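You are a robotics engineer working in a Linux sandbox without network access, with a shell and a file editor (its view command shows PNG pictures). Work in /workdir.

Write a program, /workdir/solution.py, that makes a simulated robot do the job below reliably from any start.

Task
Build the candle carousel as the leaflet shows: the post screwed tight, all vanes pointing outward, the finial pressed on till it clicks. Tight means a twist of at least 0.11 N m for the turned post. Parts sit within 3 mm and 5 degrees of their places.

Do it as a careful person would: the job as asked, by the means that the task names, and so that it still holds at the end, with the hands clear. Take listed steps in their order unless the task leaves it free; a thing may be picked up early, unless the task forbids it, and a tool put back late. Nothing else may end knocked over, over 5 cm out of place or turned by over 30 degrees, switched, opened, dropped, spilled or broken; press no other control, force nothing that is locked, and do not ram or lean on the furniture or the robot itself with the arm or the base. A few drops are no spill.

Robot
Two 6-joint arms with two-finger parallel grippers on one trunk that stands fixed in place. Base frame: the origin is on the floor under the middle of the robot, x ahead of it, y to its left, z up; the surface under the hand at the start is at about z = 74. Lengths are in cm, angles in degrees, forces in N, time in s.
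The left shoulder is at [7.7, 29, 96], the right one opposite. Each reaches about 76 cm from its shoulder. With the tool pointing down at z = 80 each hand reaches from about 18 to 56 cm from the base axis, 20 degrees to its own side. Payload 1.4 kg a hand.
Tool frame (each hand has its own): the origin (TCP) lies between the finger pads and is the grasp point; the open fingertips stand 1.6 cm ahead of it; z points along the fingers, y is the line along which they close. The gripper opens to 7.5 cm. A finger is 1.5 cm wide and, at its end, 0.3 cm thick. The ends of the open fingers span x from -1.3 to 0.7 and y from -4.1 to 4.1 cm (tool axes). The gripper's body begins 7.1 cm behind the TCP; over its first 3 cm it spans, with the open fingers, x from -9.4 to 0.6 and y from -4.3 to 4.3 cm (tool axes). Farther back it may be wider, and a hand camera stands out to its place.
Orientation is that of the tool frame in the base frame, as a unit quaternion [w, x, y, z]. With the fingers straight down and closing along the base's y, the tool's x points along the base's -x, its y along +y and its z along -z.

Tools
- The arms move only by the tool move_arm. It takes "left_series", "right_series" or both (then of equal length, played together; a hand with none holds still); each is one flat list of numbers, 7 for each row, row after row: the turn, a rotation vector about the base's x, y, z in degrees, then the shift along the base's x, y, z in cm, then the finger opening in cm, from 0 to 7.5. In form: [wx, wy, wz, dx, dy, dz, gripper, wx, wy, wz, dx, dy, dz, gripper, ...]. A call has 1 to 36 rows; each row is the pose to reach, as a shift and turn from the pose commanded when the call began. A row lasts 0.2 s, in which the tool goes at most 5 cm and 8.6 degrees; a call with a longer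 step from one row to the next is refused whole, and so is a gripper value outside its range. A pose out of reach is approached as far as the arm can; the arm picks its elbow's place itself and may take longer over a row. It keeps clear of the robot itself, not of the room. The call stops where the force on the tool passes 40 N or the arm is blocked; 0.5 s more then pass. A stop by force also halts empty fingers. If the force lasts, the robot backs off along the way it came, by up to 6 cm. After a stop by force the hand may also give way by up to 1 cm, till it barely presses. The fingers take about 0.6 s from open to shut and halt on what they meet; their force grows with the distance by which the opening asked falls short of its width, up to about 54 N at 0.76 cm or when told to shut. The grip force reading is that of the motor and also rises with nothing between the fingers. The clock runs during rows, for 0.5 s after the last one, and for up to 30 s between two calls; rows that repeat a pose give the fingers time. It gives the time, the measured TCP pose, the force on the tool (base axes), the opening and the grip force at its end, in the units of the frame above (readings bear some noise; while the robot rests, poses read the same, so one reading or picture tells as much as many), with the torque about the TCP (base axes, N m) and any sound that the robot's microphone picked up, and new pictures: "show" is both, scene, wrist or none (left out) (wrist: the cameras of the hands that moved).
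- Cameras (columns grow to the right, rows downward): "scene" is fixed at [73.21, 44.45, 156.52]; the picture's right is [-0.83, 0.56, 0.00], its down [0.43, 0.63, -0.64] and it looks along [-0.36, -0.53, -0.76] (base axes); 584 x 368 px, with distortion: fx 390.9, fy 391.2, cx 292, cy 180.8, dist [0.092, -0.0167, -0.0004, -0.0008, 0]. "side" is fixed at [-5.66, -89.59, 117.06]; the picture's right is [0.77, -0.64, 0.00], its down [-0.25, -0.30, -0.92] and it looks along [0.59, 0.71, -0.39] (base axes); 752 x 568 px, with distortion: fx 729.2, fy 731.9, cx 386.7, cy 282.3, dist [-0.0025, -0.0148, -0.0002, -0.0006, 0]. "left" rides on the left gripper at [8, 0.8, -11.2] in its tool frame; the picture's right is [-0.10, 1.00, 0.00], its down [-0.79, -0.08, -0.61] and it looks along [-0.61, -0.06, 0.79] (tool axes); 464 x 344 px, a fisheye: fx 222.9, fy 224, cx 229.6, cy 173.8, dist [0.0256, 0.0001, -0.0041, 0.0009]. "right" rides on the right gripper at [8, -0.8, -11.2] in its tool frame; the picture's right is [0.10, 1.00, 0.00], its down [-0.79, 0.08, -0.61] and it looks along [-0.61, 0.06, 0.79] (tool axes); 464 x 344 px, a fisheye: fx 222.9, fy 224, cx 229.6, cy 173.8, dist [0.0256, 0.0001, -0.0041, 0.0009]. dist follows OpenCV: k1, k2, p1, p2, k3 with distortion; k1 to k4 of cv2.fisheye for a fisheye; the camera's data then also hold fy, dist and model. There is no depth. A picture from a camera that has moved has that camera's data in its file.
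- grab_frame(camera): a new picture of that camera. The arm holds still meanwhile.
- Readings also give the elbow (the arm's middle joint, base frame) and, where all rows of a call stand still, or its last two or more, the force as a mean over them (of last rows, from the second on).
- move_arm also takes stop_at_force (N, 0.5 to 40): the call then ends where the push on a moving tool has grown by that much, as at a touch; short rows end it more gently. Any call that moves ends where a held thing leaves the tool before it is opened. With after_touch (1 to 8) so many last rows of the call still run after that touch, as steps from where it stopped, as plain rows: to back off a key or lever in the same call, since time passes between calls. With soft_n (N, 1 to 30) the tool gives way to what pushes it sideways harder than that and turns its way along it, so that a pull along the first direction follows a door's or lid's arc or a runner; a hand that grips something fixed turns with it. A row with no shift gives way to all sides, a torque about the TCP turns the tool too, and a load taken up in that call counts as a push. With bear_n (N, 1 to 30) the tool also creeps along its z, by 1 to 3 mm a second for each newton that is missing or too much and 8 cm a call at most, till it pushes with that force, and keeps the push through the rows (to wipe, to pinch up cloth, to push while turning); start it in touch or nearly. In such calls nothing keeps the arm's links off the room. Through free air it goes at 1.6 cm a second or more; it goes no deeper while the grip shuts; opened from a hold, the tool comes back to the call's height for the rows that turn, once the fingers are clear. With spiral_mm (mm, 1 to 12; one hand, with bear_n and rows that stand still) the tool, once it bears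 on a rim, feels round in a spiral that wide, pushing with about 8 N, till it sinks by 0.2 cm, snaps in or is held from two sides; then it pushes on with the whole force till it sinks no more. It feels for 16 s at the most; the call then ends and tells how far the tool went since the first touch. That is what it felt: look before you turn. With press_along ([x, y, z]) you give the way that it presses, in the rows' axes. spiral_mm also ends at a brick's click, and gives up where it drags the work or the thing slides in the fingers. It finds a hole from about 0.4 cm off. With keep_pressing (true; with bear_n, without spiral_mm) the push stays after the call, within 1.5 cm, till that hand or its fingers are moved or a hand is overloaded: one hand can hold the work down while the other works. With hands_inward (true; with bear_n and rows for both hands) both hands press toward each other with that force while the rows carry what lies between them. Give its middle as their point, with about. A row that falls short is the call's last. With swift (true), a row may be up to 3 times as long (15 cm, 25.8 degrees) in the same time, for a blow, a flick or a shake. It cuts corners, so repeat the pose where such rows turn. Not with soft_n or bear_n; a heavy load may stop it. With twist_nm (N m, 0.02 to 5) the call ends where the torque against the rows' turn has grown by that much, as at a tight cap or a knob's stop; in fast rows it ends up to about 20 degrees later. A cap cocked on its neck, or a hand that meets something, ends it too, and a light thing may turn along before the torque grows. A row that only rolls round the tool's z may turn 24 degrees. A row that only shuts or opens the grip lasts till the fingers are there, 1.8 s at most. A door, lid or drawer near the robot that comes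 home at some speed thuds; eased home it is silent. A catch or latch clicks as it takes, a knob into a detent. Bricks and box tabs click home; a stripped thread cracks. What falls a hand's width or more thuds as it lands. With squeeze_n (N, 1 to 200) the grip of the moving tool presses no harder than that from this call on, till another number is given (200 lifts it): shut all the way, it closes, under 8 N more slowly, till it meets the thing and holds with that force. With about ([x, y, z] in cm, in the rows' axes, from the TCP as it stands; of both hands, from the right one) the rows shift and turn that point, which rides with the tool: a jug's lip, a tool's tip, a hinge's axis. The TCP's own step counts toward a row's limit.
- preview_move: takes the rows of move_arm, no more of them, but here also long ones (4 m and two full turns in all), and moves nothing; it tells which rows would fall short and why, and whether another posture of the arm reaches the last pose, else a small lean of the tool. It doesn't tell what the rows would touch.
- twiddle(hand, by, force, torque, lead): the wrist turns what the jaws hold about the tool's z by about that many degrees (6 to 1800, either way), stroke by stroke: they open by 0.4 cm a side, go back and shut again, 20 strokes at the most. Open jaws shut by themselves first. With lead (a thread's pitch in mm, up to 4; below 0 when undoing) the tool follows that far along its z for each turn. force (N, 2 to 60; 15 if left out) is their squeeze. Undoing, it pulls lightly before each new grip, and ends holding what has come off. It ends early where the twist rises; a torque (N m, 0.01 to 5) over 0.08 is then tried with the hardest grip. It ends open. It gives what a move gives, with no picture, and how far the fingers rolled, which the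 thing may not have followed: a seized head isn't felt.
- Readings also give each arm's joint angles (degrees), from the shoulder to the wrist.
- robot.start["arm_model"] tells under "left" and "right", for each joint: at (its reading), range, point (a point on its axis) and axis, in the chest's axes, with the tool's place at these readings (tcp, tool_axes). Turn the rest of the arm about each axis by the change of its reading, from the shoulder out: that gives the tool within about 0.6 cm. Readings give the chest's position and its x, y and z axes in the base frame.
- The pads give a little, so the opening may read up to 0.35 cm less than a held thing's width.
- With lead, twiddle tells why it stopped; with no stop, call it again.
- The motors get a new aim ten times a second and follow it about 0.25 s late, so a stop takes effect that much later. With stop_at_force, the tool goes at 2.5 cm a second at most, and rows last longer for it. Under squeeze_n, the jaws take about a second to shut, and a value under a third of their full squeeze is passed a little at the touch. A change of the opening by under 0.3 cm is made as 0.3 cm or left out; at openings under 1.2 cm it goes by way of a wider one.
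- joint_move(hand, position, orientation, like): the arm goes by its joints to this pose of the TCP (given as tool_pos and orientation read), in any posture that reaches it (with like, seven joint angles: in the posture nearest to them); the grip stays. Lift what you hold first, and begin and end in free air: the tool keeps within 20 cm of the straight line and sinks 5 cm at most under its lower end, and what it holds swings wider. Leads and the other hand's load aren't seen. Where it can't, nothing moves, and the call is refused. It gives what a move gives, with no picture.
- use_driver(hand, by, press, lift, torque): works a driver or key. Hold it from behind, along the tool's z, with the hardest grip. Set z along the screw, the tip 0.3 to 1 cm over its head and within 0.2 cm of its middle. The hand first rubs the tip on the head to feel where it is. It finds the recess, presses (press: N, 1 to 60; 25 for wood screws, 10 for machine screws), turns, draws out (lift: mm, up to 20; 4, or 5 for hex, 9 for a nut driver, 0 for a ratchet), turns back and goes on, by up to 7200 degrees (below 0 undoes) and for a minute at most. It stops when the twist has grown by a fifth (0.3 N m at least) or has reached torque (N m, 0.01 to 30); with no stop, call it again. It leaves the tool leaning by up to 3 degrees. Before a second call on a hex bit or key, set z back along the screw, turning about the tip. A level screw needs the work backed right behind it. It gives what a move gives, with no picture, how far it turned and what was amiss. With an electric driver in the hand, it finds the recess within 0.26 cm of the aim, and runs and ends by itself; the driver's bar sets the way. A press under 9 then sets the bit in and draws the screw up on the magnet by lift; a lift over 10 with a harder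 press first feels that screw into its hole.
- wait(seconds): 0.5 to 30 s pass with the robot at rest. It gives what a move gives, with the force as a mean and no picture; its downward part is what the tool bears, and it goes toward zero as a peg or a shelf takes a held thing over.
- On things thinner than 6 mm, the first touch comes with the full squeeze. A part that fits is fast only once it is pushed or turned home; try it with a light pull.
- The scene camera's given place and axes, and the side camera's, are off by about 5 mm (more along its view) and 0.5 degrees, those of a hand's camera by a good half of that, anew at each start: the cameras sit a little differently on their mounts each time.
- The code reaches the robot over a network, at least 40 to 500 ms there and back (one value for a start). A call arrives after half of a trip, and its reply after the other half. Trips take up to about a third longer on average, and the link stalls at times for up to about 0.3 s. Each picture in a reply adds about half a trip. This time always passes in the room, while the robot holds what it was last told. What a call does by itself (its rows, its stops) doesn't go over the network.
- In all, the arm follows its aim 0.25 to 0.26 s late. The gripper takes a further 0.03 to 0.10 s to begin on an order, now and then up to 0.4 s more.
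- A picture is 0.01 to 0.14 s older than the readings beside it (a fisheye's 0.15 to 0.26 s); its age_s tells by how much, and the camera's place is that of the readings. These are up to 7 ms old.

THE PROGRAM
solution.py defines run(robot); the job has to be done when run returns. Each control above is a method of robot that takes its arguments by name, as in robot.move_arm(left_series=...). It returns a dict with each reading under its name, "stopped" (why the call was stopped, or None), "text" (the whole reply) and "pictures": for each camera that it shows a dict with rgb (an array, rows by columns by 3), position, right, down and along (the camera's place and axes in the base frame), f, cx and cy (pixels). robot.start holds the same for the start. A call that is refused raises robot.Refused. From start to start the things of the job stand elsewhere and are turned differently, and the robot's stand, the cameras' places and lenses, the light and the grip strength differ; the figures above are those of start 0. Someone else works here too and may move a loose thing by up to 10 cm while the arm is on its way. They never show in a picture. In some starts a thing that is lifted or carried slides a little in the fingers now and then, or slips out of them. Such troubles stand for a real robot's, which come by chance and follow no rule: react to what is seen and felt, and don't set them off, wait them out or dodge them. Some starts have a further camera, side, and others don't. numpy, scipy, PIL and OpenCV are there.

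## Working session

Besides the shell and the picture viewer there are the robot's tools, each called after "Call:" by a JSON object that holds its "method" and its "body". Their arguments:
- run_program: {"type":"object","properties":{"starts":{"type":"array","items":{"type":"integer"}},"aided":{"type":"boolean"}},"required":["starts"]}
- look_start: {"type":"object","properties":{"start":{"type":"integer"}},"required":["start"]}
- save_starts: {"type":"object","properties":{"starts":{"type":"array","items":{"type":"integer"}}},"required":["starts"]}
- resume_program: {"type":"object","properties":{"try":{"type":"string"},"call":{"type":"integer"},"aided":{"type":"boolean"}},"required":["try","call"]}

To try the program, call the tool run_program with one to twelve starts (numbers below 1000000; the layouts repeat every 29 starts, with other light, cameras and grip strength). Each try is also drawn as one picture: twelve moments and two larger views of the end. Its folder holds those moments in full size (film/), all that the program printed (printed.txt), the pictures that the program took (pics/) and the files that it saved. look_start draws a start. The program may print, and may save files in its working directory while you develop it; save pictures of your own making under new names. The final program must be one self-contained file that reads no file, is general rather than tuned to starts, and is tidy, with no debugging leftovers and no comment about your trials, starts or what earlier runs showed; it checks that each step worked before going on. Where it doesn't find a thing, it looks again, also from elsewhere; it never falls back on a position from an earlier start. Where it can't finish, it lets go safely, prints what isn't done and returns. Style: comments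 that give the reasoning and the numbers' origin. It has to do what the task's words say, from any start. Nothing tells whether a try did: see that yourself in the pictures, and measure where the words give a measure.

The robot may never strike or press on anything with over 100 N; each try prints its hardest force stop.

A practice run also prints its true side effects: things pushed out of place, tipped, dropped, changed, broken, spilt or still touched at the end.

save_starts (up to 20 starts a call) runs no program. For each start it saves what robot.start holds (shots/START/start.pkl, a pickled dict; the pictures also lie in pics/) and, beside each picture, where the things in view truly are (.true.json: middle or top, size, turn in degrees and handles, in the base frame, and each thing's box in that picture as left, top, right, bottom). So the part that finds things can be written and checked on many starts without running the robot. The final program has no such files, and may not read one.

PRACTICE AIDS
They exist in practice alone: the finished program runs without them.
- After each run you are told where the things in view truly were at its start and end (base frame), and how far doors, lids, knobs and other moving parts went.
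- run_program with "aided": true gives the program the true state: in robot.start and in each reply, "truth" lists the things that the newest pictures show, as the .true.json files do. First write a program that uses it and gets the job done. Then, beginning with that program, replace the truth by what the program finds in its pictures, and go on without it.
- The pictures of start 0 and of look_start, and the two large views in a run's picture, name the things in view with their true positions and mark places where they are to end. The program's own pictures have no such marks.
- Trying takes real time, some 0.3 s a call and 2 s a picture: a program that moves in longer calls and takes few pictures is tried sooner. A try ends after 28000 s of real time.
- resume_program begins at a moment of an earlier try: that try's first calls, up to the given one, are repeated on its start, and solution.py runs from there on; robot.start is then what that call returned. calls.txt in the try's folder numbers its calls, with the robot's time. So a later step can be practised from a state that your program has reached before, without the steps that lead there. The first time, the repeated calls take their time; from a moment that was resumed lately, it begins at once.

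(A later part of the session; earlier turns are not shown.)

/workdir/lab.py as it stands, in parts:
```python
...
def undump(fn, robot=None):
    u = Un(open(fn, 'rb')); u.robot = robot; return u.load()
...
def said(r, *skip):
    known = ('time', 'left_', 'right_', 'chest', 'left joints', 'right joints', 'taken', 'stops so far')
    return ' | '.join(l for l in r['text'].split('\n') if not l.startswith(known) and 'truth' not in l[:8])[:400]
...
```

```bash
cd /workdir && cat src/55_search.py dev/common.py dev/full.py; cat tlog.py sh.py
```

```text
# ---------------------------------------------------------------------------------------------
# Finding loose parts: carve away all that shows mat, then try the shapes in what is left.
# ---------------------------------------------------------------------------------------------

def attitudes(kind, usual):
    """The usual ways for a part to rest, or all ways to lean; so dense that an end is under 1 cm off."""
    if kind == "base" or usual:
        stands = np.eye(4)[None][:kind in ("base", "hub", "socket", "finial")]
        return np.concatenate([stands] + ([turn(Z, np.arange(0, 360, 5)) @ LIES[kind]] if kind in LIES else []))
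    if kind == "vane":
        yaw, pitch, roll = grid(np.arange(0, 360, 10), np.arange(-38, 33, 10), np.arange(-82, 270, 20))
        return turn(Z, yaw) @ turn(Y, pitch) @ turn(X, roll)
    if kind == "post":
        yaw, tilt = grid(np.arange(0, 360, 5), np.arange(70, 111, 5))
    else:
        yaw, tilt = grid(np.arange(0, 360, 15), np.arange(10, 171, 10))
    return turn(Z, yaw) @ turn(Y, tilt)


class Carving:
    """The layer over the bench in small cubes, each with how far at least it is from any thing."""
    STEP = 0.4

    def __init__(self, views, bench, low, high):
        self.views, self.bench = views, bench
        self.low = np.array([low[0], low[1], TABLE - 0.6])
        axes = [np.arange(a, b, self.STEP) for a, b in zip(self.low, (high[0], high[1], TABLE + 7.5))]
        self.size = np.array([len(a) for a in axes])
        # One picture may err, as at a glint, so the second largest distance counts.
        largest, self.far = np.zeros((2, self.size.prod()), np.float32)
        looks = np.zeros(len(largest), int)
        for view in views:
            distances = view.open_mat()
            undecided = np.flatnonzero(self.far < 0.9)
            for k in np.array_split(undecided, 1 + len(undecided) // 100000):
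                P = moved(inverse(view.pose), self.points(k))
                uv = view.project(P)
                seen = view.framed(P, uv)
                k, (u, v) = k[seen], np.rint(uv[seen]).astype(int).T
                far = np.maximum(distances[v, u] - 1.5, 0) * norm(P[seen]) / view.focal[0]
                self.far[k] = np.maximum(self.far[k], np.minimum(largest[k], far))
                largest[k] = np.maximum(largest[k], far)
                looks[k] += 1
        self.far = np.maximum(self.far, largest / 2)
        self.far.reshape(self.size)[axes[0] > bench.pose[0, 3] + 1.5, :, 0] = 9     # under the bench top
        self.solid = np.exp(-(self.far / 0.3) ** 2)
        self.known = np.zeros(len(self.far), bool)
        # Seeds are cubes that stand against the mat in some picture, and that no known thing explains.
        self.seeds = np.flatnonzero((self.far < 0.1) & (looks >= 2))
        over = moved(inverse(bench.pose), self.points(self.seeds))
        self.seeds = self.seeds[(over[:, 0] > -1) & (np.abs(over[:, 1]) < BENCH_HALF_WIDTH - 1) & (over[:, 2] > 0.3)
                                & (bench.furniture().clearance(spheres(self.points(self.seeds))[:, None]) > 0.6)]
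        self.grounds, self.odd = [], []
        for view in views:
            points, eye = self.points(self.seeds), view.pose[:3, 3]
            ground = eye + (points - eye) * ((eye[2] - TABLE - 0.05) / np.maximum(eye[2] - points[:, 2], 0.1))[:, None]
            x, y, _ = moved(inverse(bench.pose), ground).T
            odd = (x > 0.5) & (x < BENCH_DEPTH - 8) & (np.abs(y) < BENCH_HALF_WIDTH - 1.5)
            odd[odd] = view.colours(ground[odd])[1]
            self.grounds.append(ground)
            self.odd.append(odd)
        self.explain(Solids.join([bench.solids(), bench.furniture().grown(0.8)]))

    def points(self, index):
        return self.low + self.STEP * np.stack(np.unravel_index(index, self.size), -1)

    def index(self, points):
        cell = np.rint((points - self.low) / self.STEP).astype(int)
        return np.ravel_multi_index(np.moveaxis(cell, -1, 0), self.size, mode="clip")

    def explain(self, solids):
        """Take note of something that is known to be there."""
        self.known[self.seeds[solids.clearance(spheres(self.points(self.seeds))[:, None]) < -0.1]] = True
        for view, ground, odd in zip(self.views, self.grounds, self.odd):
            odd[odd] = ~solids.grown(0.35).hide(ground[odd], view.pose[:3, 3])

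    def unexplained(self):
        return self.points(self.seeds[np.sum(self.odd, 0) >= 2])

    def guesses(self, kind, count, usual):
        """The likeliest poses of such a part: its skin in what is left, its halo in what is gone."""
        shape, poses, seeds = SHAPES[kind], attitudes(kind, usual), self.unexplained()
        poses[:, :3, 3] = -poses[:, :3, :3] @ shape.middle
        marks, halo = moved(poses, shape.marks), moved(poses, shape.halo)
        fits, odd, found = np.where(self.known, 0, self.solid), np.zeros(self.size), []
        odd.flat[self.seeds] = np.minimum(np.sum(self.odd, 0) / 4, 1)
        explains = fits * (0.4 + 0.6 * ndimage.maximum_filter(odd, 3).ravel())
        for at in range(0, len(poses), 100):
            lift = seeds[:, 2] - TABLE + marks[at:at + 100, :, 2].min(1)[:, None]
            sunk = 1.1 if kind == "post" and not usual else 0.35      # its foot may hang over the bench's edge
            i, j = np.nonzero((lift > -sunk) & (lift < (0.35 if usual else 2.4)))
            i += at
            for mark in range(8):
                keep = self.far[self.index(seeds[j] + marks[i, mark])] < 0.7
                i, j = i[keep], j[keep]
            i, j = (a[::1 + len(i) // 10000] for a in (i, j))
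            score = (explains[self.index(seeds[j, None] + marks[i])].mean(1)
                     - 0.6 * fits[self.index(seeds[j, None] + halo[i])].mean(1))
            found.append(np.c_[score, i, j][np.argsort(-score)[:3000]])
        found = np.vstack(found)
        i, j = found[np.argsort(-found[:, 0]), 1:].astype(int).T
        poses = shift(*seeds[j].T) @ poses[i]
        ends = moved(poses, shape.marks[:6] if kind == "vane" else np.outer([0, 2], shape.middle))
        out = []
        while len(poses) and len(out) < count:
            out.append(poses[0])
            other = norm(ends - ends[0]).max(1) > 1.6
            poses, ends = poses[other], ends[other]
        return out

    def allows(self, thing):
        marks = moved(thing.pose, thing.shape.marks)
        inside = ((marks > self.low) & (marks < self.low + self.STEP * self.size)).all(1)
        return inside.any() and np.mean(self.far[self.index(marks[inside])] < 0.6) > 0.85


def tells_of(ray):
    """What a look along a ray tells of a point's place, as an information matrix; 1 from 20 cm."""
    return (np.eye(3) - unit(ray)[..., None] * unit(ray)[..., None, :]) / (norm(ray)[..., None, None] / 20) ** 2


def telling_views(views, thing, scene, count):
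    """Those views that see the thing largest and from the most different sides."""
    points, tells = moved(thing.pose, thing.shape.marks[:12]), []
    for view in views:
        eye = view.pose[:3, 3]
        share = (view.colours(points)[1] & ~scene.hide(points, eye)).mean()
        tells.append(share * tells_of(thing.middle - eye))
    tells, known, chosen = np.array(tells), 0.04 * np.eye(3), []
    for _ in range(count):
        k = np.argmax(np.linalg.det(known + tells))
        if tells[k].any():
            chosen.append(views[k])
        known, tells[k] = known + tells[k], 0
    return chosen


def turn_to_holes(views, thing):
    """Turn a base or hub about its axis till its holes lie on the darkest spots."""
    holes = BASE_HOLES if thing.kind == "base" else HUB_HOLES
    yaws = np.arange(0, 360 / len(holes), 2.0)
    points = (thing.pose @ turn(Z, yaws)[:, None] @ holes)[..., :3, 3]
    dark = np.zeros(len(yaws))
    for view in views:
        rgb, seen = view.colours(points.reshape(-1, 3))
        if seen.any():
            light = rgb[:, 0] / max(np.median(rgb[seen, 0]), 1)
            dark += (seen * np.clip(1 - light, 0, 0.6)).reshape(len(yaws), -1).sum(1)
    thing.pose = thing.pose @ turn(Z, yaws[np.argmax(ndimage.uniform_filter1d(dark, 3, mode="wrap"))])


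def settle(views, thing, others):
    """Fit a guess to the pictures. Returns the share of its edges that they bear out."""
    scene = Solids.join(t.solids() for t in others)
    views = telling_views(views, thing, scene, 6)
    if len(views) < 2:
        return 0.0
    things = others + [thing]
    upright = thing.tilt < 1 and thing.pose[2, 3] < TABLE + 0.36
    adjust(views, {thing: 2 * (STANDING if upright else LYING)}, things, [8, 6, 4, 3], camera_doubt=None)
    if upright or thing.kind in ("base", "hub") and thing.tilt < 4 and abs(thing.pose[2, 3] - TABLE) < 0.3:
        thing.pose = frame(thing.pose[:3, 0], UP, np.r_[thing.pose[:2, 3], TABLE])
        if thing.kind in ("base", "hub"):
            turn_to_holes(views, thing)
        adjust(views, {thing: STANDING}, things, [4, 3, 2], camera_doubt=None)
    share, count = support(views, thing, Solids.join([scene, thing.solids()]))
    if thing.kind == "vane":    # the blade looks alike both ways round; the peg's place must not show mat
        peg = [view.colours(moved(thing.pose, box((0,), (0,), (-0.5, -1.0)))) for view in views]
        share -= 0.4 * np.mean([is_mat(rgb) & seen for rgb, seen in peg])
    return share * min(1, count / 60)


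def overlaps(thing, others):
    """Whether a guess lies for a good part inside something known."""
    gaps = Solids.join(t.solids() for t in others).clearance(spheres(moved(thing.pose, thing.shape.marks))[:, None])
    return np.mean(gaps < 0.2) > 0.45 or np.mean(gaps < 0.6) > 0.65


def can_rest(thing, bench, others, seats):
    """Whether a part could be where it was fitted: in a rack's seat, or on something and in nothing."""
    if any(norm(thing.pose[:3, 3] - seat[:3, 3]) < 0.7 for seat in seats):
        return True
    points = moved(thing.pose, thing.shape.marks)
    gap = Solids.join(t.solids() for t in [bench] + others).clearance(spheres(points))
    return -0.5 < min(gap, bench.height_of(thing)) < 0.7 and bench.furniture().clearance(spheres(points)) > -0.5


def find_parts(views, bench, known, low, high, least):
    """The parts that are not among the known ones, as far as these views show them between two corners
    and bear out the least share of their edges. Also returns places where something more may be."""
    carving, found, doubtful = Carving(views, bench, low, high), [], []
    for thing in known:
        carving.explain(thing.solids())
    seats = {"taper": bench.pose @ TAPER_RACK_SEATS, "vane": bench.pose @ VANE_RACK_HOLES @ DROOP,
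             "socket": bench.pose @ SOCKET_RACK_HOLES @ shift(z=-DISH)}
    # A blade turned over, or a taper or post turned end over end, looks much the same.
    twins = {"vane": BLADE @ turn(X, 180) @ inverse(BLADE), "taper": shift(z=6.3) @ turn(X, 180),
             "post": shift(z=POST_TIP) @ turn(X, 180)}

    def missing(kind):
        return COUNTS[kind] - sum(t.kind == kind for t in known + found)

    def take(thing):
        found.append(thing)
        carving.explain(thing.solids())

    for usual in (True, False):
        for kind in filter(missing, COUNTS):
            for pose in list(seats.get(kind, ())) * usual + carving.guesses(kind, 3 * missing(kind) + 5, usual):
                tries = [Thing(kind, pose)]
                if not missing(kind) or overlaps(tries[0], known + found) or not carving.allows(tries[0]):
                    continue
                shares = [settle(views, tries[0], [bench] + known + found)]
                while kind in twins and len(tries) < 3 and shares[-1] == max(shares) > 0.25 and shares[-1] < 0.8:
                    tries.append(Thing(kind, tries[-1].pose @ twins[kind]))
                    shares.append(settle(views, tries[-1], [bench] + known + found))
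                best = tries[np.argmax(shares)]
                best.share = max(shares)
                if not overlaps(best, known + found) and can_rest(best, bench, known + found, seats.get(kind, ())):
                    take(best) if max(shares) > 0.66 else doubtful.append((max(shares), best))
    hints = []
    for share, thing in sorted(doubtful, key=lambda pair: -pair[0]):
        if missing(thing.kind) and not overlaps(thing, known + found):
            take(thing) if share > least else hints.append(thing)
    return found, [t.middle for t in hints if missing(t.kind) and not overlaps(t, known + found)]


import pickle, time, sys, os
np.set_printoptions(precision=2, suppress=True, linewidth=170)
class Tap:
    def __init__(s, robot): s.r, s.start, s.n, s.Refused, s.log, s.truth = robot, robot.start, 0, robot.Refused, [], robot.start.get('truth')
    def __getattr__(s, k):
        f = getattr(s.r, k)
        def g(**kw):
            r = f(**kw); s.n += 1; s.truth = r.get('truth') or s.truth
            s.log.append((s.n, k, kw, {a: b for a, b in r.items() if a not in ('pictures', 'truth')}))
            return r
        return g
class Pk(pickle.Pickler):
    def persistent_id(s, o):
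        if isinstance(o, Tap): return 'robot'
        if isinstance(o, Shape): return 'S' + [k for k, v in SHAPES.items() if v is o][0]
        if isinstance(o, type) and o.__name__ in ('Arm', 'View', 'Thing', 'Bench', 'Solids', 'Survey', 'Job', 'Hands', 'Fitter', 'Cell', 'Grasps') : return 'C' + o.__name__
class Un(pickle.Unpickler):
    robot = None
    def persistent_load(s, k): return s.robot if k == 'robot' else SHAPES[k[1:]] if k[0] == 'S' else globals()[k[1:]]
def dump(o, fn):
    with open(fn, 'wb') as f: Pk(f).dump(o)
def undump(fn, robot=None):
    u = Un(open(fn, 'rb')); u.robot = robot; return u.load()
def overlay(view, things, z=2, col=(0, 255, 0)):
    im = cv2.resize(view.image, None, fx=z, fy=z, interpolation=cv2.INTER_CUBIC); im = (255 * (im / 255.) ** .8).astype(np.uint8)
    scene = Solids.join(t.solids() for t in things)
    for t in things:
        for p in view.outline(t, scene)[1]: cv2.circle(im, (int((p[0] + .5) * z * 16 - 8), int((p[1] + .5) * z * 16 - 8)), 14, col, -1, cv2.LINE_AA, 4)
    return im
def sheet(ims, cols, fn='/workdir/v/a.png'):
    ims = list(ims)
    while len(ims) % cols: ims.append(ims[0] * 0)
    cv2.imwrite(fn, np.vstack([np.hstack(ims[j:j + cols]) for j in range(0, len(ims), cols)])[..., ::-1])
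def crop(view, t, things, cm=3.5, size=300, draw=True, point=None):
    P = moved(inverse(view.pose), (t.middle if point is None else point)[None]); u, v = view.project(P)[0]; h = cm * view.focal[0] / norm(P[0]); z = size / (2 * h)
    M = np.array([[z, 0, size / 2 - z * u], [0, z, size / 2 - z * v]]); im = cv2.warpAffine(view.image, M, (size, size), flags=cv2.INTER_CUBIC)
    im = (255 * (im / 255.) ** .75).astype(np.uint8); scene = Solids.join(o.solids() for o in things)
    for o in (things if draw == 'all' else [t] if draw else []):
        for p in view.outline(o, scene)[1]:
            q = M @ np.r_[p, 1]
            if 0 <= q[0] < size and 0 <= q[1] < size: cv2.circle(im, (int(q[0] * 16), int(q[1] * 16)), 18, (0, 255, 0), -1, cv2.LINE_AA, 4)
    return im

T0 = time.time()
class Trace:
    robot = None; f = None
    def __call__(s, *a):
        line = ' '.join(str(x) for x in a).replace('array', '').replace('np.float64', '')
        if s.robot is None: return print(line)
        s.f = s.f or open('trace.txt', 'w')
        s.f.write(f'[{s.robot.n} {time.time() - T0:.0f}s] {line}\n'); s.f.flush()
trace = Trace()
View.fix = np.eye(4)

def save(c, name):
    c.calls = c.robot.n; c.log = c.robot.log; dump(c, name + '.pkl'); trace('SAVED', name, c.calls)
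def resume(robot, fn):
    robot = Tap(robot); trace.robot = robot; c = undump('/workdir/runs/' + fn + '.pkl', robot); robot.n = c.calls; c.note(robot.start); return c
def said(r, *skip):
    known = ('time', 'left_', 'right_', 'chest', 'left joints', 'right joints', 'taken', 'stops so far')
    return ' | '.join(l for l in r['text'].split('\n') if not l.startswith(known) and 'truth' not in l[:8])[:400]
SHOTS = []; DUMP = False
def shot(c, t, cm=3.0, point=None):
    for v in c.views: SHOTS.append(crop(v, t, c.things(), cm, 260, 'all', point))
    os.makedirs('shots', exist_ok=True); sheet(SHOTS[-len(c.views):], len(c.views), 'shots/%d.jpg' % c.robot.n); del SHOTS[:]
    if DUMP:
        r = c.robot; log = getattr(c, 'log', None); c.log = None; os.makedirs('m', exist_ok=True); dump(c, 'm/%d.pkl' % r.n); c.log = log
Arm.strain = np.zeros(6)
Thing.host = Thing.seat = None
def probe(c,part,host,seats,entry,tip,pushes,deeper=0.,dip=.5):
    arm=c.fetch(part,host.pose@seats,entry+1.3); save(c,'got')
    seat,eyes=c.present(arm,host,seats,entry,tip)
    def state(tag,r):
        trace(tag,numbers(inverse(host.pose@seat)@part.pose),r[arm.name+'_ft_force'],arm.gap,said(r))
    at=lambda h: host.pose@seat@shift(z=h)@inverse(part.in_hand)
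    for attempt in range(4):
        r=c.glide(arm,at(entry-dip),0.15,learn=False); state('dip',r)
        c.expect(eyes,{t:t.doubt/4 for t in [part]+host.line()},(5,3,2,2)); state('seen',r); shot(c,part,3,moved(part.pose,tip[None])[0])
        if (inverse(host.pose@seat)@part.pose)[2,3]<entry-.2: break
        c.glide(arm,at(entry+.3),0.2); c.line_up(arm,eyes,host,seat,entry+.25,tip)
    else: raise Failed('no entry')
    for push in pushes:
        if np.hypot(*(inverse(host.pose@seat)@part.pose)[:2,3])>.5: raise Failed('slipped')
        r=c.glide(arm,at(-deeper if not push else min(0,(inverse(host.pose@seat)@part.pose)[2,3])),0.15,learn=False,push=push); state(push,r)
    r=c.glide(arm,arm.pose,learn=False); state('relax',r)
    c.let_go(arm,GRASPS[part.kind].opening[arm.grasp])
    c.expect(eyes,{part:LYING/3,**{t:t.doubt/4 for t in host.line()}},(5,3,2,2)); state('seen',r); shot(c,part,3,moved(part.pose,tip[None])[0])
    part.host,part.seat=host,inverse(host.pose)@part.pose
    return seat
Thing.anchor = None
def upgrade(c):
    for a in c.arms:
        if a.lead[1,1]>1.0: a.lead=np.array([-FRICTION,FRICTION])
    for t in c.parts:
        if t.kind=='taper' and t.host is None and t.in_hand is None:
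            S=c.bench.pose@TAPER_RACK_SEATS; t.pose=t.anchor=S[np.argmin(norm(S[:,:3,3]-t.pose[:3,3]))]
        if t.host and t.anchor is None and t.kind!='hub':
            if t.kind=='socket': t.seat=frame(t.seat[:3,0],UP,(BASE_HOLES@shift(z=-DISH))[np.argmin(norm(BASE_HOLES[:,:3,3]-t.seat[:3,3])),:3,3])
            t.anchor=t.seat
    carry_along(c.parts)
Arm.trail = np.zeros((0, 6))
Arm.grasp_spoilt = Arm.adrift = False; Cell.clicked = False
import traceback
def save_step(c):
    save_step.k = getattr(save_step, 'k', 0) + 1
    v = c.views; c.views = v[-2:]; c.calls = c.robot.n; c.log = []; dump(c, 's%d.pkl' % c.calls); c.views = v
    trace('STEP', c.calls, 'cpu %.0f' % time.process_time(), 'fitted', sum(t.host is not None for t in c.parts))
def trace_failure(c, e):
    trace('FAILURE', repr(e), ' < '.join(f.name for f in traceback.extract_tb(e.__traceback__)[::-1]))
    if not isinstance(e, Failed): trace(traceback.format_exc())
    c.calls = c.robot.n; c.log = c.robot.log[-60:]; v = getattr(c, 'views', []); c.views = v[-6:]; dump(c, 'f%d.pkl' % c.calls); c.views = v
def finish(c):
    try:
        failure = c.work(); c.stand_clear(); trace('END', failure, 'cpu %.0f' % time.process_time()); print('END', failure, 'calls', c.robot.n, 'cpu %.0f' % time.process_time())
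    except Exception as e:
        trace_failure(c, e); print('CRASH', traceback.format_exc()[-600:])
    c.log = c.robot.log; c.views = c.views[-6:]; dump(c, 'end.pkl')
Thing.leaflet = None; Thing.furniture = Bench.furniture
Thing.height_of = Bench.height_of; Thing.leaflet = shift(42, -22)
def run(robot):
    robot = Tap(robot); trace.robot = robot
    finish(Job(robot))
from lab import *
c=undump(f'runs/{sys.argv[1]}.pkl'); a,b=int(sys.argv[2]),int(sys.argv[3])
for n,k,kw,r in c.log:
    for h in ('left','right'):
        if a<=n<=b and k=='move_arm' and h+'_series' in kw: print(n,h[0],len(kw[h+'_series'])//7,np.array(kw[h+'_series'][-7:]),r[h+'_tool_pos'],r[h+'_ft_force'],r[h+'_finger_gap'],r[h+'_grasp_force'],r['stopped'] or '',said(r)[:100] if len(sys.argv)>4 else '')
import cv2,sys,os,numpy as np
ims=[]
for a in sys.argv[1:]:
    run,lo,hi,*st=a.split(':'); d=f'runs/{run}/shots'; ns=[n for n in sorted(int(f[:-4]) for f in os.listdir(d)) if int(lo)<=n<=int(hi)][::int(st[0]) if st else 1]
    for n in ns:
        im=cv2.imread(f'{d}/{n}.jpg'); o=np.zeros((260,520,3),np.uint8); o[:,:im.shape[1]]=im[:,:520]; cv2.putText(o,f'{run[9:]}:{n}',(2,14),0,.5,(0,255,255),1); ims.append(o)
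while len(ims)%3: ims.append(ims[0]*0)
cv2.imwrite('v/a.png',np.vstack([np.hstack(ims[i:i+3]) for i in range(0,len(ims),3)]))
```

```bash
cd /workdir && for s in 3 4 5 10 12 14; do echo "== $s"; grep -E "FAILURE|STOP|END" runs/033_start$s/trace.txt | cut -c1-210 | head -24; done
```

```text
== 3
[479 795s] STOP [36.28 73.11 78.36 27.47 85.02 59.06] [33.03 55.34 68.8  45.9  87.85 55.68] stopped in row 8 (left hand): the force on the tool passed its limit at 48 N (the readings are from after the stop); t
[479 795s] FAILURE Stopped('the left arm was stopped: stopped in row 8 (left hand): the force on the tool passed its limit at 48 N (the readings are from after the stop); the commanded pose is now the measured 
[482 800s] STOP [38.17 59.74 94.43 15.92 89.96 65.73] [33.47 51.62 75.66 39.71 89.25 58.55] stopped in row 6 (left hand): the force on the tool passed its limit at 49 N (the readings are from after the stop); t
[588 954s] STOP [35.96 67.66 93.25 12.21 87.39 71.82] [32.45 50.4  78.15 38.9  87.94 69.4 ] stopped in row 7 (left hand): the force on the tool passed its limit at 48 N (the readings are from after the stop); t
[588 954s] FAILURE Stopped('the left arm was stopped: stopped in row 7 (left hand): the force on the tool passed its limit at 48 N (the readings are from after the stop); the commanded pose is now the measured 
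[591 959s] STOP [ 37.03  56.1  105.26   6.58  90.01  77.43] [32.57 47.05 84.67 32.34 88.36 71.6 ] stopped in row 6 (left hand): the force on the tool passed its limit at 49 N (the readings are from after the st
[609 1004s] FAILURE Failed("the left arm can't reach that far") glide < pick < fetch < fit < step < work
[611 1007s] FAILURE Failed("the left arm can't reach that far") glide < pick < fetch < fit < step < work
[1022 1633s] FAILURE Lost('the vane is not where it was') pick < fetch < fit < step < work
[1048 1692s] FAILURE Failed('the right arm fell short of its goal') travel < viewpoint < sweep < inspect < step < work
[1392 2174s] FAILURE Lost('the finial is not where it was') expect < measure < enter < fit < step < work
[1431 2419s] FAILURE IndexError('index 2 is out of bounds for axis 1 with size 0') guesses < find_parts < make_out < search < recover < inspect < step < work < finish
    failure = c.work(); c.stand_clear(); trace('END', failure, 'cpu %.0f' % time.process_time()); print('END', failure, 'calls', c.robot.n, 'cpu %.0f' % time.process_time())
== 4
[119 339s] STOP [28.72 37.02 77.01 66.41 88.45 84.42] [28.71 35.48 74.75 69.11 89.14 83.49] stopped in row 18 (left hand): the held thing left the tool; the commanded pose is now the measured one
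[119 339s] FAILURE Stopped('the left arm was stopped: stopped in row 18 (left hand): the held thing left the tool; the commanded pose is now the measured one') send < follow < travel < reach < enter < fit < ste
[132 352s] FAILURE Failed('the right arm fell short of its goal') travel < viewpoint < sweep < search < recover < step < work
[135 356s] FAILURE Failed('the right arm fell short of its goal') travel < viewpoint < sweep < search < recover < step < work
[138 360s] FAILURE Failed('the right arm fell short of its goal') travel < viewpoint < sweep < search < recover < step < work
[141 363s] FAILURE Failed('the right arm fell short of its goal') travel < viewpoint < sweep < search < recover < step < work
[144 366s] FAILURE Failed('the right arm fell short of its goal') travel < viewpoint < sweep < search < recover < step < work
[147 369s] STOP [ 27.1   53.3   51.72  56.79  57.91 -81.97] [ 37.36  75.86  15.01  78.82  59.58 -65.74] right hand out of reach, approached as far as the arm can: row 1 (row 1: the arm can't take that pose from
[147 369s] FAILURE Stopped('the right arm was stopped: out of reach') send < follow < travel < viewpoint < sweep < search < recover < step < work
[757 1395s] FAILURE Failed("the taper doesn't sit in its place") leave < fit < step < work
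[983 1741s] FAILURE Blocked('no way was found to take the vane') choose < fetch < fit < step < work
[1207 2087s] FAILURE Lost('the vane is not where it was') pick < fetch < fit < step < work
[1337 2298s] END None cpu 232
== 5
[93 319s] FAILURE Failed("the post can't be brought to its place as it is held") best_of < put_down < fetch < fit < step < work
[162 425s] STOP [27.13 33.16 78.3  67.22 87.43 83.51] [14.16 37.72 72.47 70.27 88.89 87.89] stopped in row 4 (right hand): the held thing left the tool; the commanded pose is now the measured one
[162 425s] FAILURE Stopped('the right arm was stopped: stopped in row 4 (right hand): the held thing left the tool; the commanded pose is now the measured one') send < follow < travel < reach < enter < fit < st
[262 605s] FAILURE Failed('the left arm fell short of its goal') travel < viewpoint < sweep < inspect < step < work
[443 849s] STOP [29.14 43.46 66.1  68.58 90.63 22.16] [29.99 45.43 65.81 68.92 89.54 20.93] right hand out of reach, approached as far as the arm can: row 1 (row 1: the arm can't take that pose from this postur
[443 849s] FAILURE Stopped('the right arm was stopped: out of reach') send < set_grip < let_go < screw < tighten < step < work
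[452 860s] FAILURE Failed('the left arm fell short of its goal') travel < viewpoint < sweep < inspect < step < work
[601 1041s] STOP [ 40.72  62.12 108.96   6.24  77.79  88.75] [34.53 46.46 95.17 30.46 61.4  84.27] stopped in row 7 (left hand): the force on the tool passed its limit at 48 N (the readings are from after the s
[601 1041s] FAILURE Stopped('the left arm was stopped: stopped in row 7 (left hand): the force on the tool passed its limit at 48 N (the readings are from after the stop); the commanded pose is now the measured
[604 1046s] STOP [ 41.29  55.41 118.3   -2.45  67.37  91.67] [ 37.18  48.63 102.18   7.71  49.55  89.81] stopped in row 7 (left hand): the force on the tool passed its limit at 50 N (the readings are from after
[720 1206s] FAILURE Lost('the base is not where it was') expect < measure < enter < fit < step < work
[791 1334s] FAILURE Lost('the socket is not where it was') pick < fetch < fit < step < work
[907 1665s] FAILURE Failed('not found: socket') recover < step < work
[908 1673s] STOP [  7.92  13.84 119.95  34.56 112.61  68.45] [ 16.75  27.04 104.39  26.23  82.72  -1.1 ] stopped in row 20 (left hand): the held thing left the tool; the commanded pose is now the measured one
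[908 1673s] FAILURE Stopped('the left arm was stopped: stopped in row 20 (left hand): the held thing left the tool; the commanded pose is now the measured one') send < follow < travel < viewpoint < sweep < sear
[933 1708s] FAILURE Failed('the right arm fell short of its goal') travel < viewpoint < sweep < search < recover < step < work
[938 1716s] FAILURE Failed('the right arm fell short of its goal') travel < viewpoint < sweep < search < recover < step < work
[985 1811s] FAILURE Failed('the right arm fell short of its goal') travel < viewpoint < sweep < inspect < step < work
[988 1814s] FAILURE Failed('the right arm fell short of its goal') travel < viewpoint < sweep < inspect < step < work
[991 1817s] FAILURE Failed('the right arm fell short of its goal') travel < viewpoint < sweep < inspect < step < work
[998 1826s] FAILURE Failed('the right arm fell short of its goal') travel < viewpoint < sweep < inspect < step < work
[1005 1834s] STOP [16.97 59.06 46.83 80.8  77.4  20.96] [14.63 60.02 39.6  86.63 74.48 14.35] right hand out of reach, approached as far as the arm can: row 9 (row 9: joint 4 at its end (1 is at the shoulder); 
[1005 1834s] FAILURE Stopped('the right arm was stopped: out of reach') send < follow < travel < viewpoint < sweep < inspect < step < work
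[1135 1976s] FAILURE Lost('the base is not where it was') expect < measure < enter < fit < step < work
== 10
[436 894s] FAILURE Lost('the socket is not where it was') expect < measure < enter < fit < step < work
[567 1126s] STOP [ 46.92  66.42 109.59 -31.86  69.21 -39.55] [ 39.84  53.84 108.76 -53.19  66.91 -38.31] stopped in row 10 (left hand): the force on the tool passed its limit at 43 N (the readings are from afte
[567 1126s] FAILURE Stopped('the left arm was stopped: stopped in row 10 (left hand): the force on the tool passed its limit at 43 N (the readings are from after the stop); the commanded pose is now the measure
[570 1131s] STOP [ 53.8   74.16 118.3  -83.41  80.09 -34.7 ] [ 43.21  59.82 110.15 -76.18  76.14 -41.7 ] stopped in row 6 (left hand): the force on the tool passed its limit at 44 N (the readings are from after
[677 1347s] FAILURE Failed("the socket doesn't sit in its place") leave < fit < step < work
[799 1497s] STOP [ 11.1   65.59 138.98 -27.08  61.52  94.29] [ -0.65  44.65 122.2   23.84  42.43  72.61] stopped in row 3 (right hand): the force on the tool passed its limit at 80 N (the readings are from afte
[799 1497s] FAILURE Stopped('the right arm was stopped: stopped in row 3 (right hand): the force on the tool passed its limit at 80 N (the readings are from after the stop); the commanded pose is now the measur
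[802 1502s] STOP [  8.59  69.02 136.59 -25.16  52.91  89.54] [ -0.71  44.64 122.59  22.31  41.77  75.65] stopped in row 4 (right hand): the force on the tool passed its limit at 72 N (the readings are from afte
[826 1562s] FAILURE Failed('the left arm fell short of its goal') travel < reach < pick < fetch < fit < step < work
[947 1797s] STOP [42.42 78.09 73.   33.6  87.78 33.41] [37.25 56.26 59.4  59.47 94.65 22.54] right hand out of reach, approached as far as the arm can: row 4 (row 4: the arm would meet the other arm; short by 3
[947 1797s] FAILURE Stopped('the right arm was stopped: stopped in row 4 (right hand): the force on the tool passed its limit at 52 N (the readings are from after the stop); the commanded pose is now the measur
[950 1803s] STOP [44.86 60.39 86.79 28.51 91.85 34.04] [39.29 52.04 67.27 52.48 97.47 25.01] right hand out of reach, approached as far as the arm can: row 6 (row 6: the arm would meet the other arm; short by 1
[1074 2090s] STOP [ 61.    63.84 117.64   1.69  87.88 -45.59] [ 51.24  34.48 101.4   41.37 100.94 -54.71] stopped in row 3 (right hand): the force on the tool passed its limit at 57 N (the readings are from aft
[1074 2090s] FAILURE Stopped('the right arm was stopped: stopped in row 3 (right hand): the force on the tool passed its limit at 57 N (the readings are from after the stop); the commanded pose is now the measu
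[1077 2096s] STOP [ 61.64  48.59 123.16   9.9   94.83 -49.12] [ 55.86  34.51 104.62  37.42 110.23 -53.69] stopped in row 5 (right hand): the force on the tool passed its limit at 50 N (the readings are from aft
[1108 2179s] FAILURE Lost('the socket is not where it was') expect < put_down < set_down < step < work
[1115 2214s] FAILURE Failed('the left arm fell short of its goal') travel < viewpoint < sweep < search < recover < step < work
[1188 2365s] FAILURE Failed('the left arm fell short of its goal') travel < viewpoint < sweep < search < recover < step < work
[1194 2377s] FAILURE Failed('the left arm fell short of its goal') travel < viewpoint < sweep < search < recover < step < work
[1199 2384s] FAILURE Failed('the left arm fell short of its goal') travel < viewpoint < sweep < search < recover < step < work
[1222 2415s] FAILURE Failed('the left arm fell short of its goal') travel < viewpoint < sweep < search < recover < step < work
[1231 2427s] FAILURE Failed('the left arm fell short of its goal') travel < viewpoint < sweep < search < recover < step < work
[1277 2514s] FAILURE Failed('the left arm fell short of its goal') travel < viewpoint < sweep < inspect < step < work
[1279 2518s] END the left arm fell short of its goal cpu 357
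== 12
[348 754s] FAILURE Failed("the left arm can't reach that far") glide < enter < fit < step < work
[457 884s] STOP [ 50.38  61.89 113.36 -20.47  70.52 -50.51] [ 41.8   44.93 106.03 -19.76  64.04 -54.14] stopped in row 8 (left hand): the force on the tool passed its limit at 59 N (the readings are from after 
[457 884s] FAILURE Stopped('the left arm was stopped: stopped in row 8 (left hand): the force on the tool passed its limit at 59 N (the readings are from after the stop); the commanded pose is now the measured 
[460 889s] STOP [ 53.04  61.2  122.45 -53.47  74.55 -49.25] [ 41.63  44.64 107.99 -23.65  63.83 -52.44] stopped in row 4 (left hand): the force on the tool passed its limit at 61 N (the readings are from after 
[472 920s] FAILURE Lost('the socket is not where it was') expect < put_down < set_down < step < work
[484 955s] FAILURE Lost('the socket is not where it was') expect < put_down < set_down < step < work
[611 1158s] STOP [44.79 66.79 97.49 14.45 89.88 90.38] [38.81 50.62 76.28 44.53 87.67 82.44] stopped in row 7 (left hand): the force on the tool passed its limit at 49 N (the readings are from after the stop); 
[611 1158s] FAILURE Stopped('the left arm was stopped: stopped in row 7 (left hand): the force on the tool passed its limit at 49 N (the readings are from after the stop); the commanded pose is now the measured
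[614 1162s] STOP [ 44.31  55.1  105.89  11.6   89.97  88.55] [40.28 46.18 89.7  21.38 84.   86.65] stopped in row 7 (left hand): the force on the tool passed its limit at 61 N (the readings are from after the s
[722 1319s] STOP [44.01 66.76 97.49 14.24 90.11 87.52] [40.39 49.76 77.12 43.57 92.01 80.99] stopped in row 7 (left hand): the force on the tool passed its limit at 50 N (the readings are from after the stop); 
[722 1319s] FAILURE Stopped('the left arm was stopped: stopped in row 7 (left hand): the force on the tool passed its limit at 50 N (the readings are from after the stop); the commanded pose is now the measured
[725 1324s] STOP [ 45.32  54.4  107.15  10.22  93.49  86.85] [41.08 45.8  85.76 32.66 91.51 82.87] stopped in row 6 (left hand): the force on the tool passed its limit at 52 N (the readings are from after the s
[857 1507s] FAILURE Lost('the socket is not where it was') expect < measure < enter < fit < step < work
[981 1723s] FAILURE Lost('the socket is not where it was') expect < measure < enter < fit < step < work
[984 1732s] STOP [ 54.56  56.44 122.75 -42.31  74.44 -43.2 ] [ 42.28  41.78 106.58 -14.36  61.56 -47.11] stopped in row 3 (left hand): the force on the tool passed its limit at 51 N (the readings are from after
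[989 1746s] FAILURE Failed('the right arm fell short of its goal') travel < viewpoint < sweep < inspect < step < work
[993 1752s] FAILURE Failed('the right arm fell short of its goal') travel < viewpoint < sweep < inspect < step < work
[997 1760s] FAILURE Failed('the right arm fell short of its goal') travel < viewpoint < sweep < inspect < step < work
[1000 1764s] FAILURE Failed('the right arm fell short of its goal') travel < viewpoint < sweep < inspect < step < work
[1003 1770s] FAILURE Failed('the right arm fell short of its goal') travel < viewpoint < sweep < inspect < step < work
[1125 1995s] STOP [ 67.4   67.78 118.79 -68.6   92.32  -1.82] [ 59.72  49.66 120.59 -65.33  88.52  -6.92] left hand out of reach, approached as far as the arm can: row 1 (row 1: the arm would meet the robot's b
[1125 1995s] FAILURE Stopped('the left arm was stopped: out of reach') send < follow < glide < enter < fit < step < work
[1128 1998s] STOP [ 70.56  74.44 112.12 -81.46  97.45  -2.78] [ 59.91  49.87 120.5  -65.85  89.12  -6.83] left hand out of reach, approached as far as the arm can: row 1 (row 1: the arm would meet the robot's b
[1134 2014s] FAILURE Failed('the right arm fell short of its goal') travel < viewpoint < sweep < inspect < step < work
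== 14
[305 619s] STOP [24.06 66.05 48.34 66.82 75.89 89.66] [-19.2   42.56  76.64  57.95  78.35  80.07] stopped in row 9 (left hand): the held thing left the tool; the commanded pose is now the measured one
[305 619s] FAILURE Stopped('the left arm was stopped: stopped in row 9 (left hand): the held thing left the tool; the commanded pose is now the measured one') send < follow < travel < reach < enter < fit < step
[318 634s] FAILURE Failed('the right arm fell short of its goal') travel < viewpoint < sweep < search < recover < step < work
[325 643s] FAILURE Failed('the right arm fell short of its goal') travel < viewpoint < sweep < search < recover < step < work
[336 653s] FAILURE Failed('the right arm fell short of its goal') travel < viewpoint < sweep < search < recover < step < work
[339 657s] FAILURE Failed('the right arm fell short of its goal') travel < viewpoint < sweep < search < recover < step < work
[350 668s] FAILURE Failed('the right arm fell short of its goal') travel < viewpoint < sweep < search < recover < step < work
[401 741s] FAILURE Lost('the socket is not where it was') expect < pick < fetch < fit < step < work
[412 756s] FAILURE Failed('the right arm fell short of its goal') travel < viewpoint < sweep < search < recover < step < work
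[438 799s] FAILURE Lost('the socket is not where it was') pick < fetch < fit < step < work
[589 1024s] STOP [ 39.59  60.63 105.84  17.48  93.1   94.71] [28.68 44.44 92.58 37.43 81.82 86.17] stopped in row 4 (right hand): the force on the tool passed its limit at 60 N (the readings are from after the 
[589 1024s] FAILURE Stopped('the right arm was stopped: stopped in row 4 (right hand): the force on the tool passed its limit at 60 N (the readings are from after the stop); the commanded pose is now the measur
[592 1031s] STOP [ 34.93  52.21 117.41   4.29  85.97  92.67] [28.76 41.89 97.85 31.53 82.04 87.86] stopped in row 6 (right hand): the force on the tool passed its limit at 62 N (the readings are from after the 
[709 1214s] STOP [ 33.37  62.72 108.55  11.38  81.18  91.13] [27.79 42.6  94.59 37.22 80.35 87.53] stopped in row 6 (right hand): the force on the tool passed its limit at 57 N (the readings are from after the 
[709 1214s] FAILURE Stopped('the right arm was stopped: stopped in row 6 (right hand): the force on the tool passed its limit at 57 N (the readings are from after the stop); the commanded pose is now the measur
[711 1217s] STOP [ 82.66  68.02 141.56 -63.05 137.79 111.27] [ 71.36  19.43 134.25 -20.   143.    98.4 ] left hand out of reach, approached as far as the arm can: row 2 (row 2: the arm would meet the robot's bo
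[711 1217s] FAILURE Stopped('the left arm was stopped: out of reach') send < follow < glide < let_go < regroup < work
[713 1221s] STOP [ 83.17  73.26 136.34 -62.92 137.29 111.45] [ 71.41  19.63 134.26 -20.31 143.01  98.39] left hand out of reach, approached as far as the arm can: row 1 (row 1: the arm would meet the robot's bo
[713 1221s] FAILURE Stopped('the left arm was stopped: out of reach') send < follow < glide < let_go < regroup < work
[715 1223s] STOP [ 83.25  73.41 136.2  -62.91 137.33 111.3 ] [ 71.45  19.69 134.29 -20.38 143.03  98.43] left hand out of reach, approached as far as the arm can: row 1 (row 1: the arm would meet the robot's bo
[715 1223s] FAILURE Stopped('the left arm was stopped: out of reach') send < follow < glide < let_go < regroup < work
[717 1226s] STOP [ 83.26  73.46 136.21 -62.95 137.27 111.37] [ 71.45  19.69 134.36 -20.39 142.94  98.51] left hand out of reach, approached as far as the arm can: row 1 (row 1: the arm would meet the robot's bo
[717 1226s] FAILURE Stopped('the left arm was stopped: out of reach') send < follow < glide < let_go < regroup < work
[719 1228s] STOP [ 83.3   73.49 136.2  -62.92 137.28 111.42] [ 71.48  19.7  134.4  -20.42 142.96  98.54] left hand out of reach, approached as far as the arm can: row 1 (row 1: the arm would meet the robot's bo
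```

```bash
cd /workdir && cat > /tmp/a.py <<'E'
import sys; sys.path.insert(0,'/workdir')
from lab import *
c=undump(f'runs/{sys.argv[1]}.pkl'); a,b=int(sys.argv[2]),int(sys.argv[3])
for n,k,kw,r in c.log:
    if a<=n<=b and k!='grab_frame':
        print(n,k,[ (h,len(v)//7) if 'series' in h else (h,v) for h,v in kw.items() if h not in ('position','orientation','like')], 'L',np.delete(r['left_joint angles'],2),'R',np.delete(r['right_joint angles'],2), said(r)[:260])
for arm in c.arms: print(arm.name, arm.aim, arm.read, arm.lead, arm.adrift)
E
OMP_NUM_THREADS=1 python /tmp/a.py 033_start4/f132 112 132
```

```text
112 move_arm [('left_series', 4)] L [-37.   42.9  74.4  61.5  90.9  86.8] R [ 40.9  43.7  83.9  28.6  66.8 -45.3] 
113 move_arm [('left_series', 4)] L [-37.   42.8  73.8  62.5  90.9  87.4] R [ 40.9  43.7  83.9  28.6  66.8 -45.3] 
114 move_arm [('left_series', 3), ('squeeze_n', 200)] L [-36.9  42.9  73.8  62.6  91.   87.6] R [ 40.9  43.7  84.   28.6  66.8 -45.3] 
115 move_arm [('left_series', 3), ('squeeze_n', 200)] L [-36.9  42.9  73.8  62.6  91.1  87.6] R [ 40.9  43.6  84.   28.6  66.8 -45.3] 
116 move_arm [('left_series', 7)] L [-36.8  41.7  69.2  68.8  91.1  87.7] R [ 40.9  43.6  84.   28.6  66.8 -45.3] 
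118 move_arm [('right_series', 21)] L [-36.8  41.6  69.   68.9  91.1  87.7] R [-8.  -6.3 94.6 70.7 91.8  1.8] 
119 move_arm [('left_series', 20)] L [28.7 35.4 74.9 69.  89.1 83.5] R [-7.9 -6.3 94.7 70.8 91.7  1.9] stopped in row 18 (left hand): the held thing left the tool; the commanded pose is now the measured one
120 move_arm [('left_series', 3), ('squeeze_n', 200)] L [28.7 35.4 74.9 69.  89.1 83.5] R [-7.9 -6.3 94.7 70.8 91.7  1.9] 
121 move_arm [('left_series', 3), ('squeeze_n', 200)] L [28.7 35.4 74.9 69.  89.1 83.5] R [-7.9 -6.3 94.7 70.8 91.7  1.9] 
122 move_arm [('left_series', 3)] L [28.7 35.4 74.9 69.  89.1 83.5] R [-7.9 -6.3 94.7 70.8 91.7  1.9] 
123 move_arm [('left_series', 8)] L [28.3 35.3 67.  77.2 89.1 83. ] R [-7.9 -6.3 94.7 70.8 91.7  1.9] 
124 move_arm [('left_series', 19)] L [-8.1 -5.9 95.3 70.1 90.1 -1.6] R [-7.9 -6.3 94.7 70.8 91.7  1.9] 
125 joint_move [('hand', 'left')] L [-8.1 -5.8 95.4 70.1 90.  -1.7] R [-7.9 -6.3 94.7 70.8 91.7  1.9] 
126 move_arm [('left_series', 17)] L [ 27.   -3.1 138.7   7.4  83.7  -3.9] R [-7.9 -6.3 94.7 70.8 91.7  1.9] 
128 move_arm [('right_series', 20)] L [ 27.   -3.  138.8   7.3  83.7  -3.9] R [ 25.1  40.2  88.6  24.   51.5 -29.8] 
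130 move_arm [('left_series', 15)] L [ 41.4  16.7 116.9  34.1 109.6  67.8] R [ 25.2  40.2  88.5  24.   51.5 -29.8] 
132 move_arm [('right_series', 16)] L [ 41.5  16.8 116.8  34.2 109.6  67.9] R [ 15.3  33.9 106.7   7.9  24.5 -91.9] 
left [ 42.04  17.9  115.75  35.19 110.72  68.83] [ 41.46  16.78 116.81  34.13 109.59  67.8 ] [[-0.43 -0.88 -0.67 -1.38 -0.93 -0.89]
 [ 0.51  0.36  0.38  1.12  1.01  1.  ]] False
right [ 14.96  29.72 112.02   1.57  23.56 -89.2 ] [ 15.3   33.94 106.81   7.74  24.39 -91.83] [[-0.22 -1.45 -0.55 -1.89 -0.87 -0.21]
 [ 0.61 -0.21  0.54  0.69  1.09  1.23]] False
```

```bash
cd /workdir && OMP_NUM_THREADS=1 python /tmp/a.py 033_start5/f443 425 443; grep -n "" runs/033_start5/trace.txt | sed -n '/^[0-9]*:\[3[89][0-9] /,/^[0-9]*:\[45[0-9] /p' | cut -c1-250 | tail -32
```

```text
425 move_arm [('right_series', 3), ('squeeze_n', 30)] L [-7.5 -6.5 94.8 69.3 92.1 -2.6] R [  38.4   33.    86.7   61.2   89.2 -108.3] 
426 move_arm [('right_series', 9), ('twist_nm', 0.7)] L [-7.5 -6.5 94.8 69.3 92.1 -2.6] R [ 37.2  41.1  73.5  66.5  88.5 -61.5] 
427 move_arm [('right_series', 9), ('twist_nm', 0.7)] L [-7.5 -6.5 94.8 69.3 92.2 -2.6] R [ 33.7  46.8  63.7  70.8  89.1 -17.2] 
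428 move_arm [('right_series', 8), ('twist_nm', 0.7)] L [-7.5 -6.5 94.8 69.3 92.2 -2.6] R [29.8 45.7 65.6 69.7 89.4 21.1] 
429 move_arm [('right_series', 8), ('twist_nm', 0.7)] L [-7.5 -6.5 94.8 69.3 92.2 -2.6] R [26.9 39.9 75.6 65.3 89.3 60.1] 
430 move_arm [('right_series', 8), ('twist_nm', 0.7)] L [-7.5 -6.5 94.8 69.3 92.2 -2.6] R [ 26.7  33.   87.2  60.8  88.9 101.3] 
431 move_arm [('right_series', 3)] L [-7.5 -6.5 94.8 69.3 92.2 -2.6] R [ 26.7  32.8  87.2  60.7  88.6 101.6] 
432 move_arm [('right_series', 3)] L [-7.5 -6.5 94.8 69.3 92.2 -2.6] R [ 26.7  32.6  87.2  60.7  88.6 102.1] 
433 move_arm [('right_series', 36)] L [-7.5 -6.6 94.8 69.4 92.2 -2.6] R [ 38.5  35.1  83.2  62.7  88.5 -94.9] 
434 move_arm [('right_series', 3)] L [-7.5 -6.6 94.8 69.4 92.2 -2.6] R [  38.1   32.6   87.1   61.    88.6 -108.1] 
436 move_arm [('right_series', 3)] L [-7.5 -6.6 94.8 69.4 92.2 -2.6] R [  38.3   32.8   87.    61.2   89.  -109. ] 
437 move_arm [('right_series', 3), ('squeeze_n', 30)] L [-7.5 -6.6 94.8 69.4 92.2 -2.6] R [  38.4   32.9   86.9   61.4   89.  -109.1] 
438 move_arm [('right_series', 3), ('squeeze_n', 30)] L [-7.5 -6.6 94.8 69.4 92.2 -2.6] R [  38.4   32.9   86.9   61.5   89.  -109.1] 
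439 move_arm [('right_series', 10), ('twist_nm', 0.7)] L [-7.5 -6.6 94.8 69.4 92.2 -2.6] R [ 37.4  41.4  73.   67.   89.  -61.9] 
440 move_arm [('right_series', 9), ('twist_nm', 0.7)] L [-7.5 -6.6 94.8 69.4 92.2 -2.6] R [ 33.8  46.9  63.4  70.9  89.3 -17.8] 
441 move_arm [('right_series', 8), ('twist_nm', 0.7)] L [-7.5 -6.6 94.8 69.4 92.2 -2.6] R [30.1 45.4 65.9 68.7 89.7 18.8] 
442 move_arm [('right_series', 3)] L [-7.5 -6.6 94.8 69.4 92.2 -2.6] R [29.9 45.3 65.9 68.8 89.6 20.9] 
443 move_arm [('right_series', 3)] L [-7.5 -6.6 94.8 69.4 92.2 -2.6] R [30.  45.4 65.8 68.9 89.5 20.9] right hand out of reach, approached as far as the arm can: row 1 (row 1: the arm can't take that pose from this posture; short by 0.0 cm and 3.0 degrees)
left [-7.77 -7.47 94.99 71.59 91.46 -2.7 ] [-7.48 -6.53 94.78 69.44 92.24 -2.55] [[-0.36 -1.42 -0.13  0.63 -1.48 -2.36]
 [ 1.08 -0.89  0.41  2.6  -0.07  0.28]] False
right [29.99 45.43 65.81 68.92 89.54 20.93] [29.99 45.43 65.81 68.92 89.54 20.93] [[-0.5  -1.   -0.22 -1.27 -1.32 -1.16]
 [ 0.38  0.22  0.18  1.09  1.13  0.67]] True
133:[381 758s] look post 0.83 [ 0.06  0.01 -0.06] base 0.96 [0.07 0.   0.  ]
134:[386 764s]   turn 96.0 0.13 2.02
135:[387 766s]   turn 48.0 0.14 2.02
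136:[388 768s]   turn 6.0 0.14 2.02
137:[389 770s]   turn -36.0 0.09 2.02
138:[390 772s]   turn -78.0 0.09 2.02
139:[395 777s] look post 0.78 [ 0.04  0.04 -0.04] base 0.94 [0.03 0.04 0.  ]
140:[399 782s]   turn 96.0 0.14 1.97
141:[400 784s]   turn 48.0 0.12 1.97
142:[401 787s]   turn 6.0 0.09 1.97
143:[402 789s]   turn -36.0 0.09 1.97
144:[403 791s]   turn -78.0 0.11 1.97
145:[408 797s] look post 0.8 [-0.1  -0.12 -0.06] base 0.93 [-0.11 -0.11  0.  ]
146:[413 802s]   turn 96.0 0.11 1.91
147:[414 804s]   turn 48.0 0.07 1.91
148:[415 806s]   turn 6.0 0.08 1.91
149:[416 808s]   turn -36.0 0.09 1.91
150:[417 810s]   turn -78.0 0.09 1.91
151:[422 816s] look post 0.77 [-0.01 -0.03 -0.06] base 0.96 [-0.01 -0.03  0.  ]
152:[426 821s]   turn 96.0 0.16 1.85
153:[427 824s]   turn 48.0 0.12 1.85
154:[428 826s]   turn 6.0 0.1 1.85
155:[429 828s]   turn -36.0 0.11 1.85
156:[430 830s]   turn -78.0 0.1 1.85
157:[435 836s] look post 0.79 [ 0.   -0.01 -0.04] base 0.95 [-0.   -0.01  0.  ]
158:[439 841s]   turn 96.0 0.14 1.81
159:[440 844s]   turn 48.0 0.21 1.81
160:[441 847s]   turn 6.0 0.48 1.81
161:[443 849s] STOP [29.14 43.46 66.1  68.58 90.63 22.16] [29.99 45.43 65.81 68.92 89.54 20.93] right hand out of reach, approached as far as the arm can: row 1 (row 1: the arm can't take that pose from this posture; short by 0.0 cm and 3.0 degrees)
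162:[443 849s] FAILURE Stopped('the right arm was stopped: out of reach') send < set_grip < let_go < screw < tighten < step < work
163:[447 852s] STEP 447 cpu 140 fitted 1
164:[452 860s] FAILURE Failed('the left arm fell short of its goal') travel < viewpoint < sweep < inspect < step < work
```

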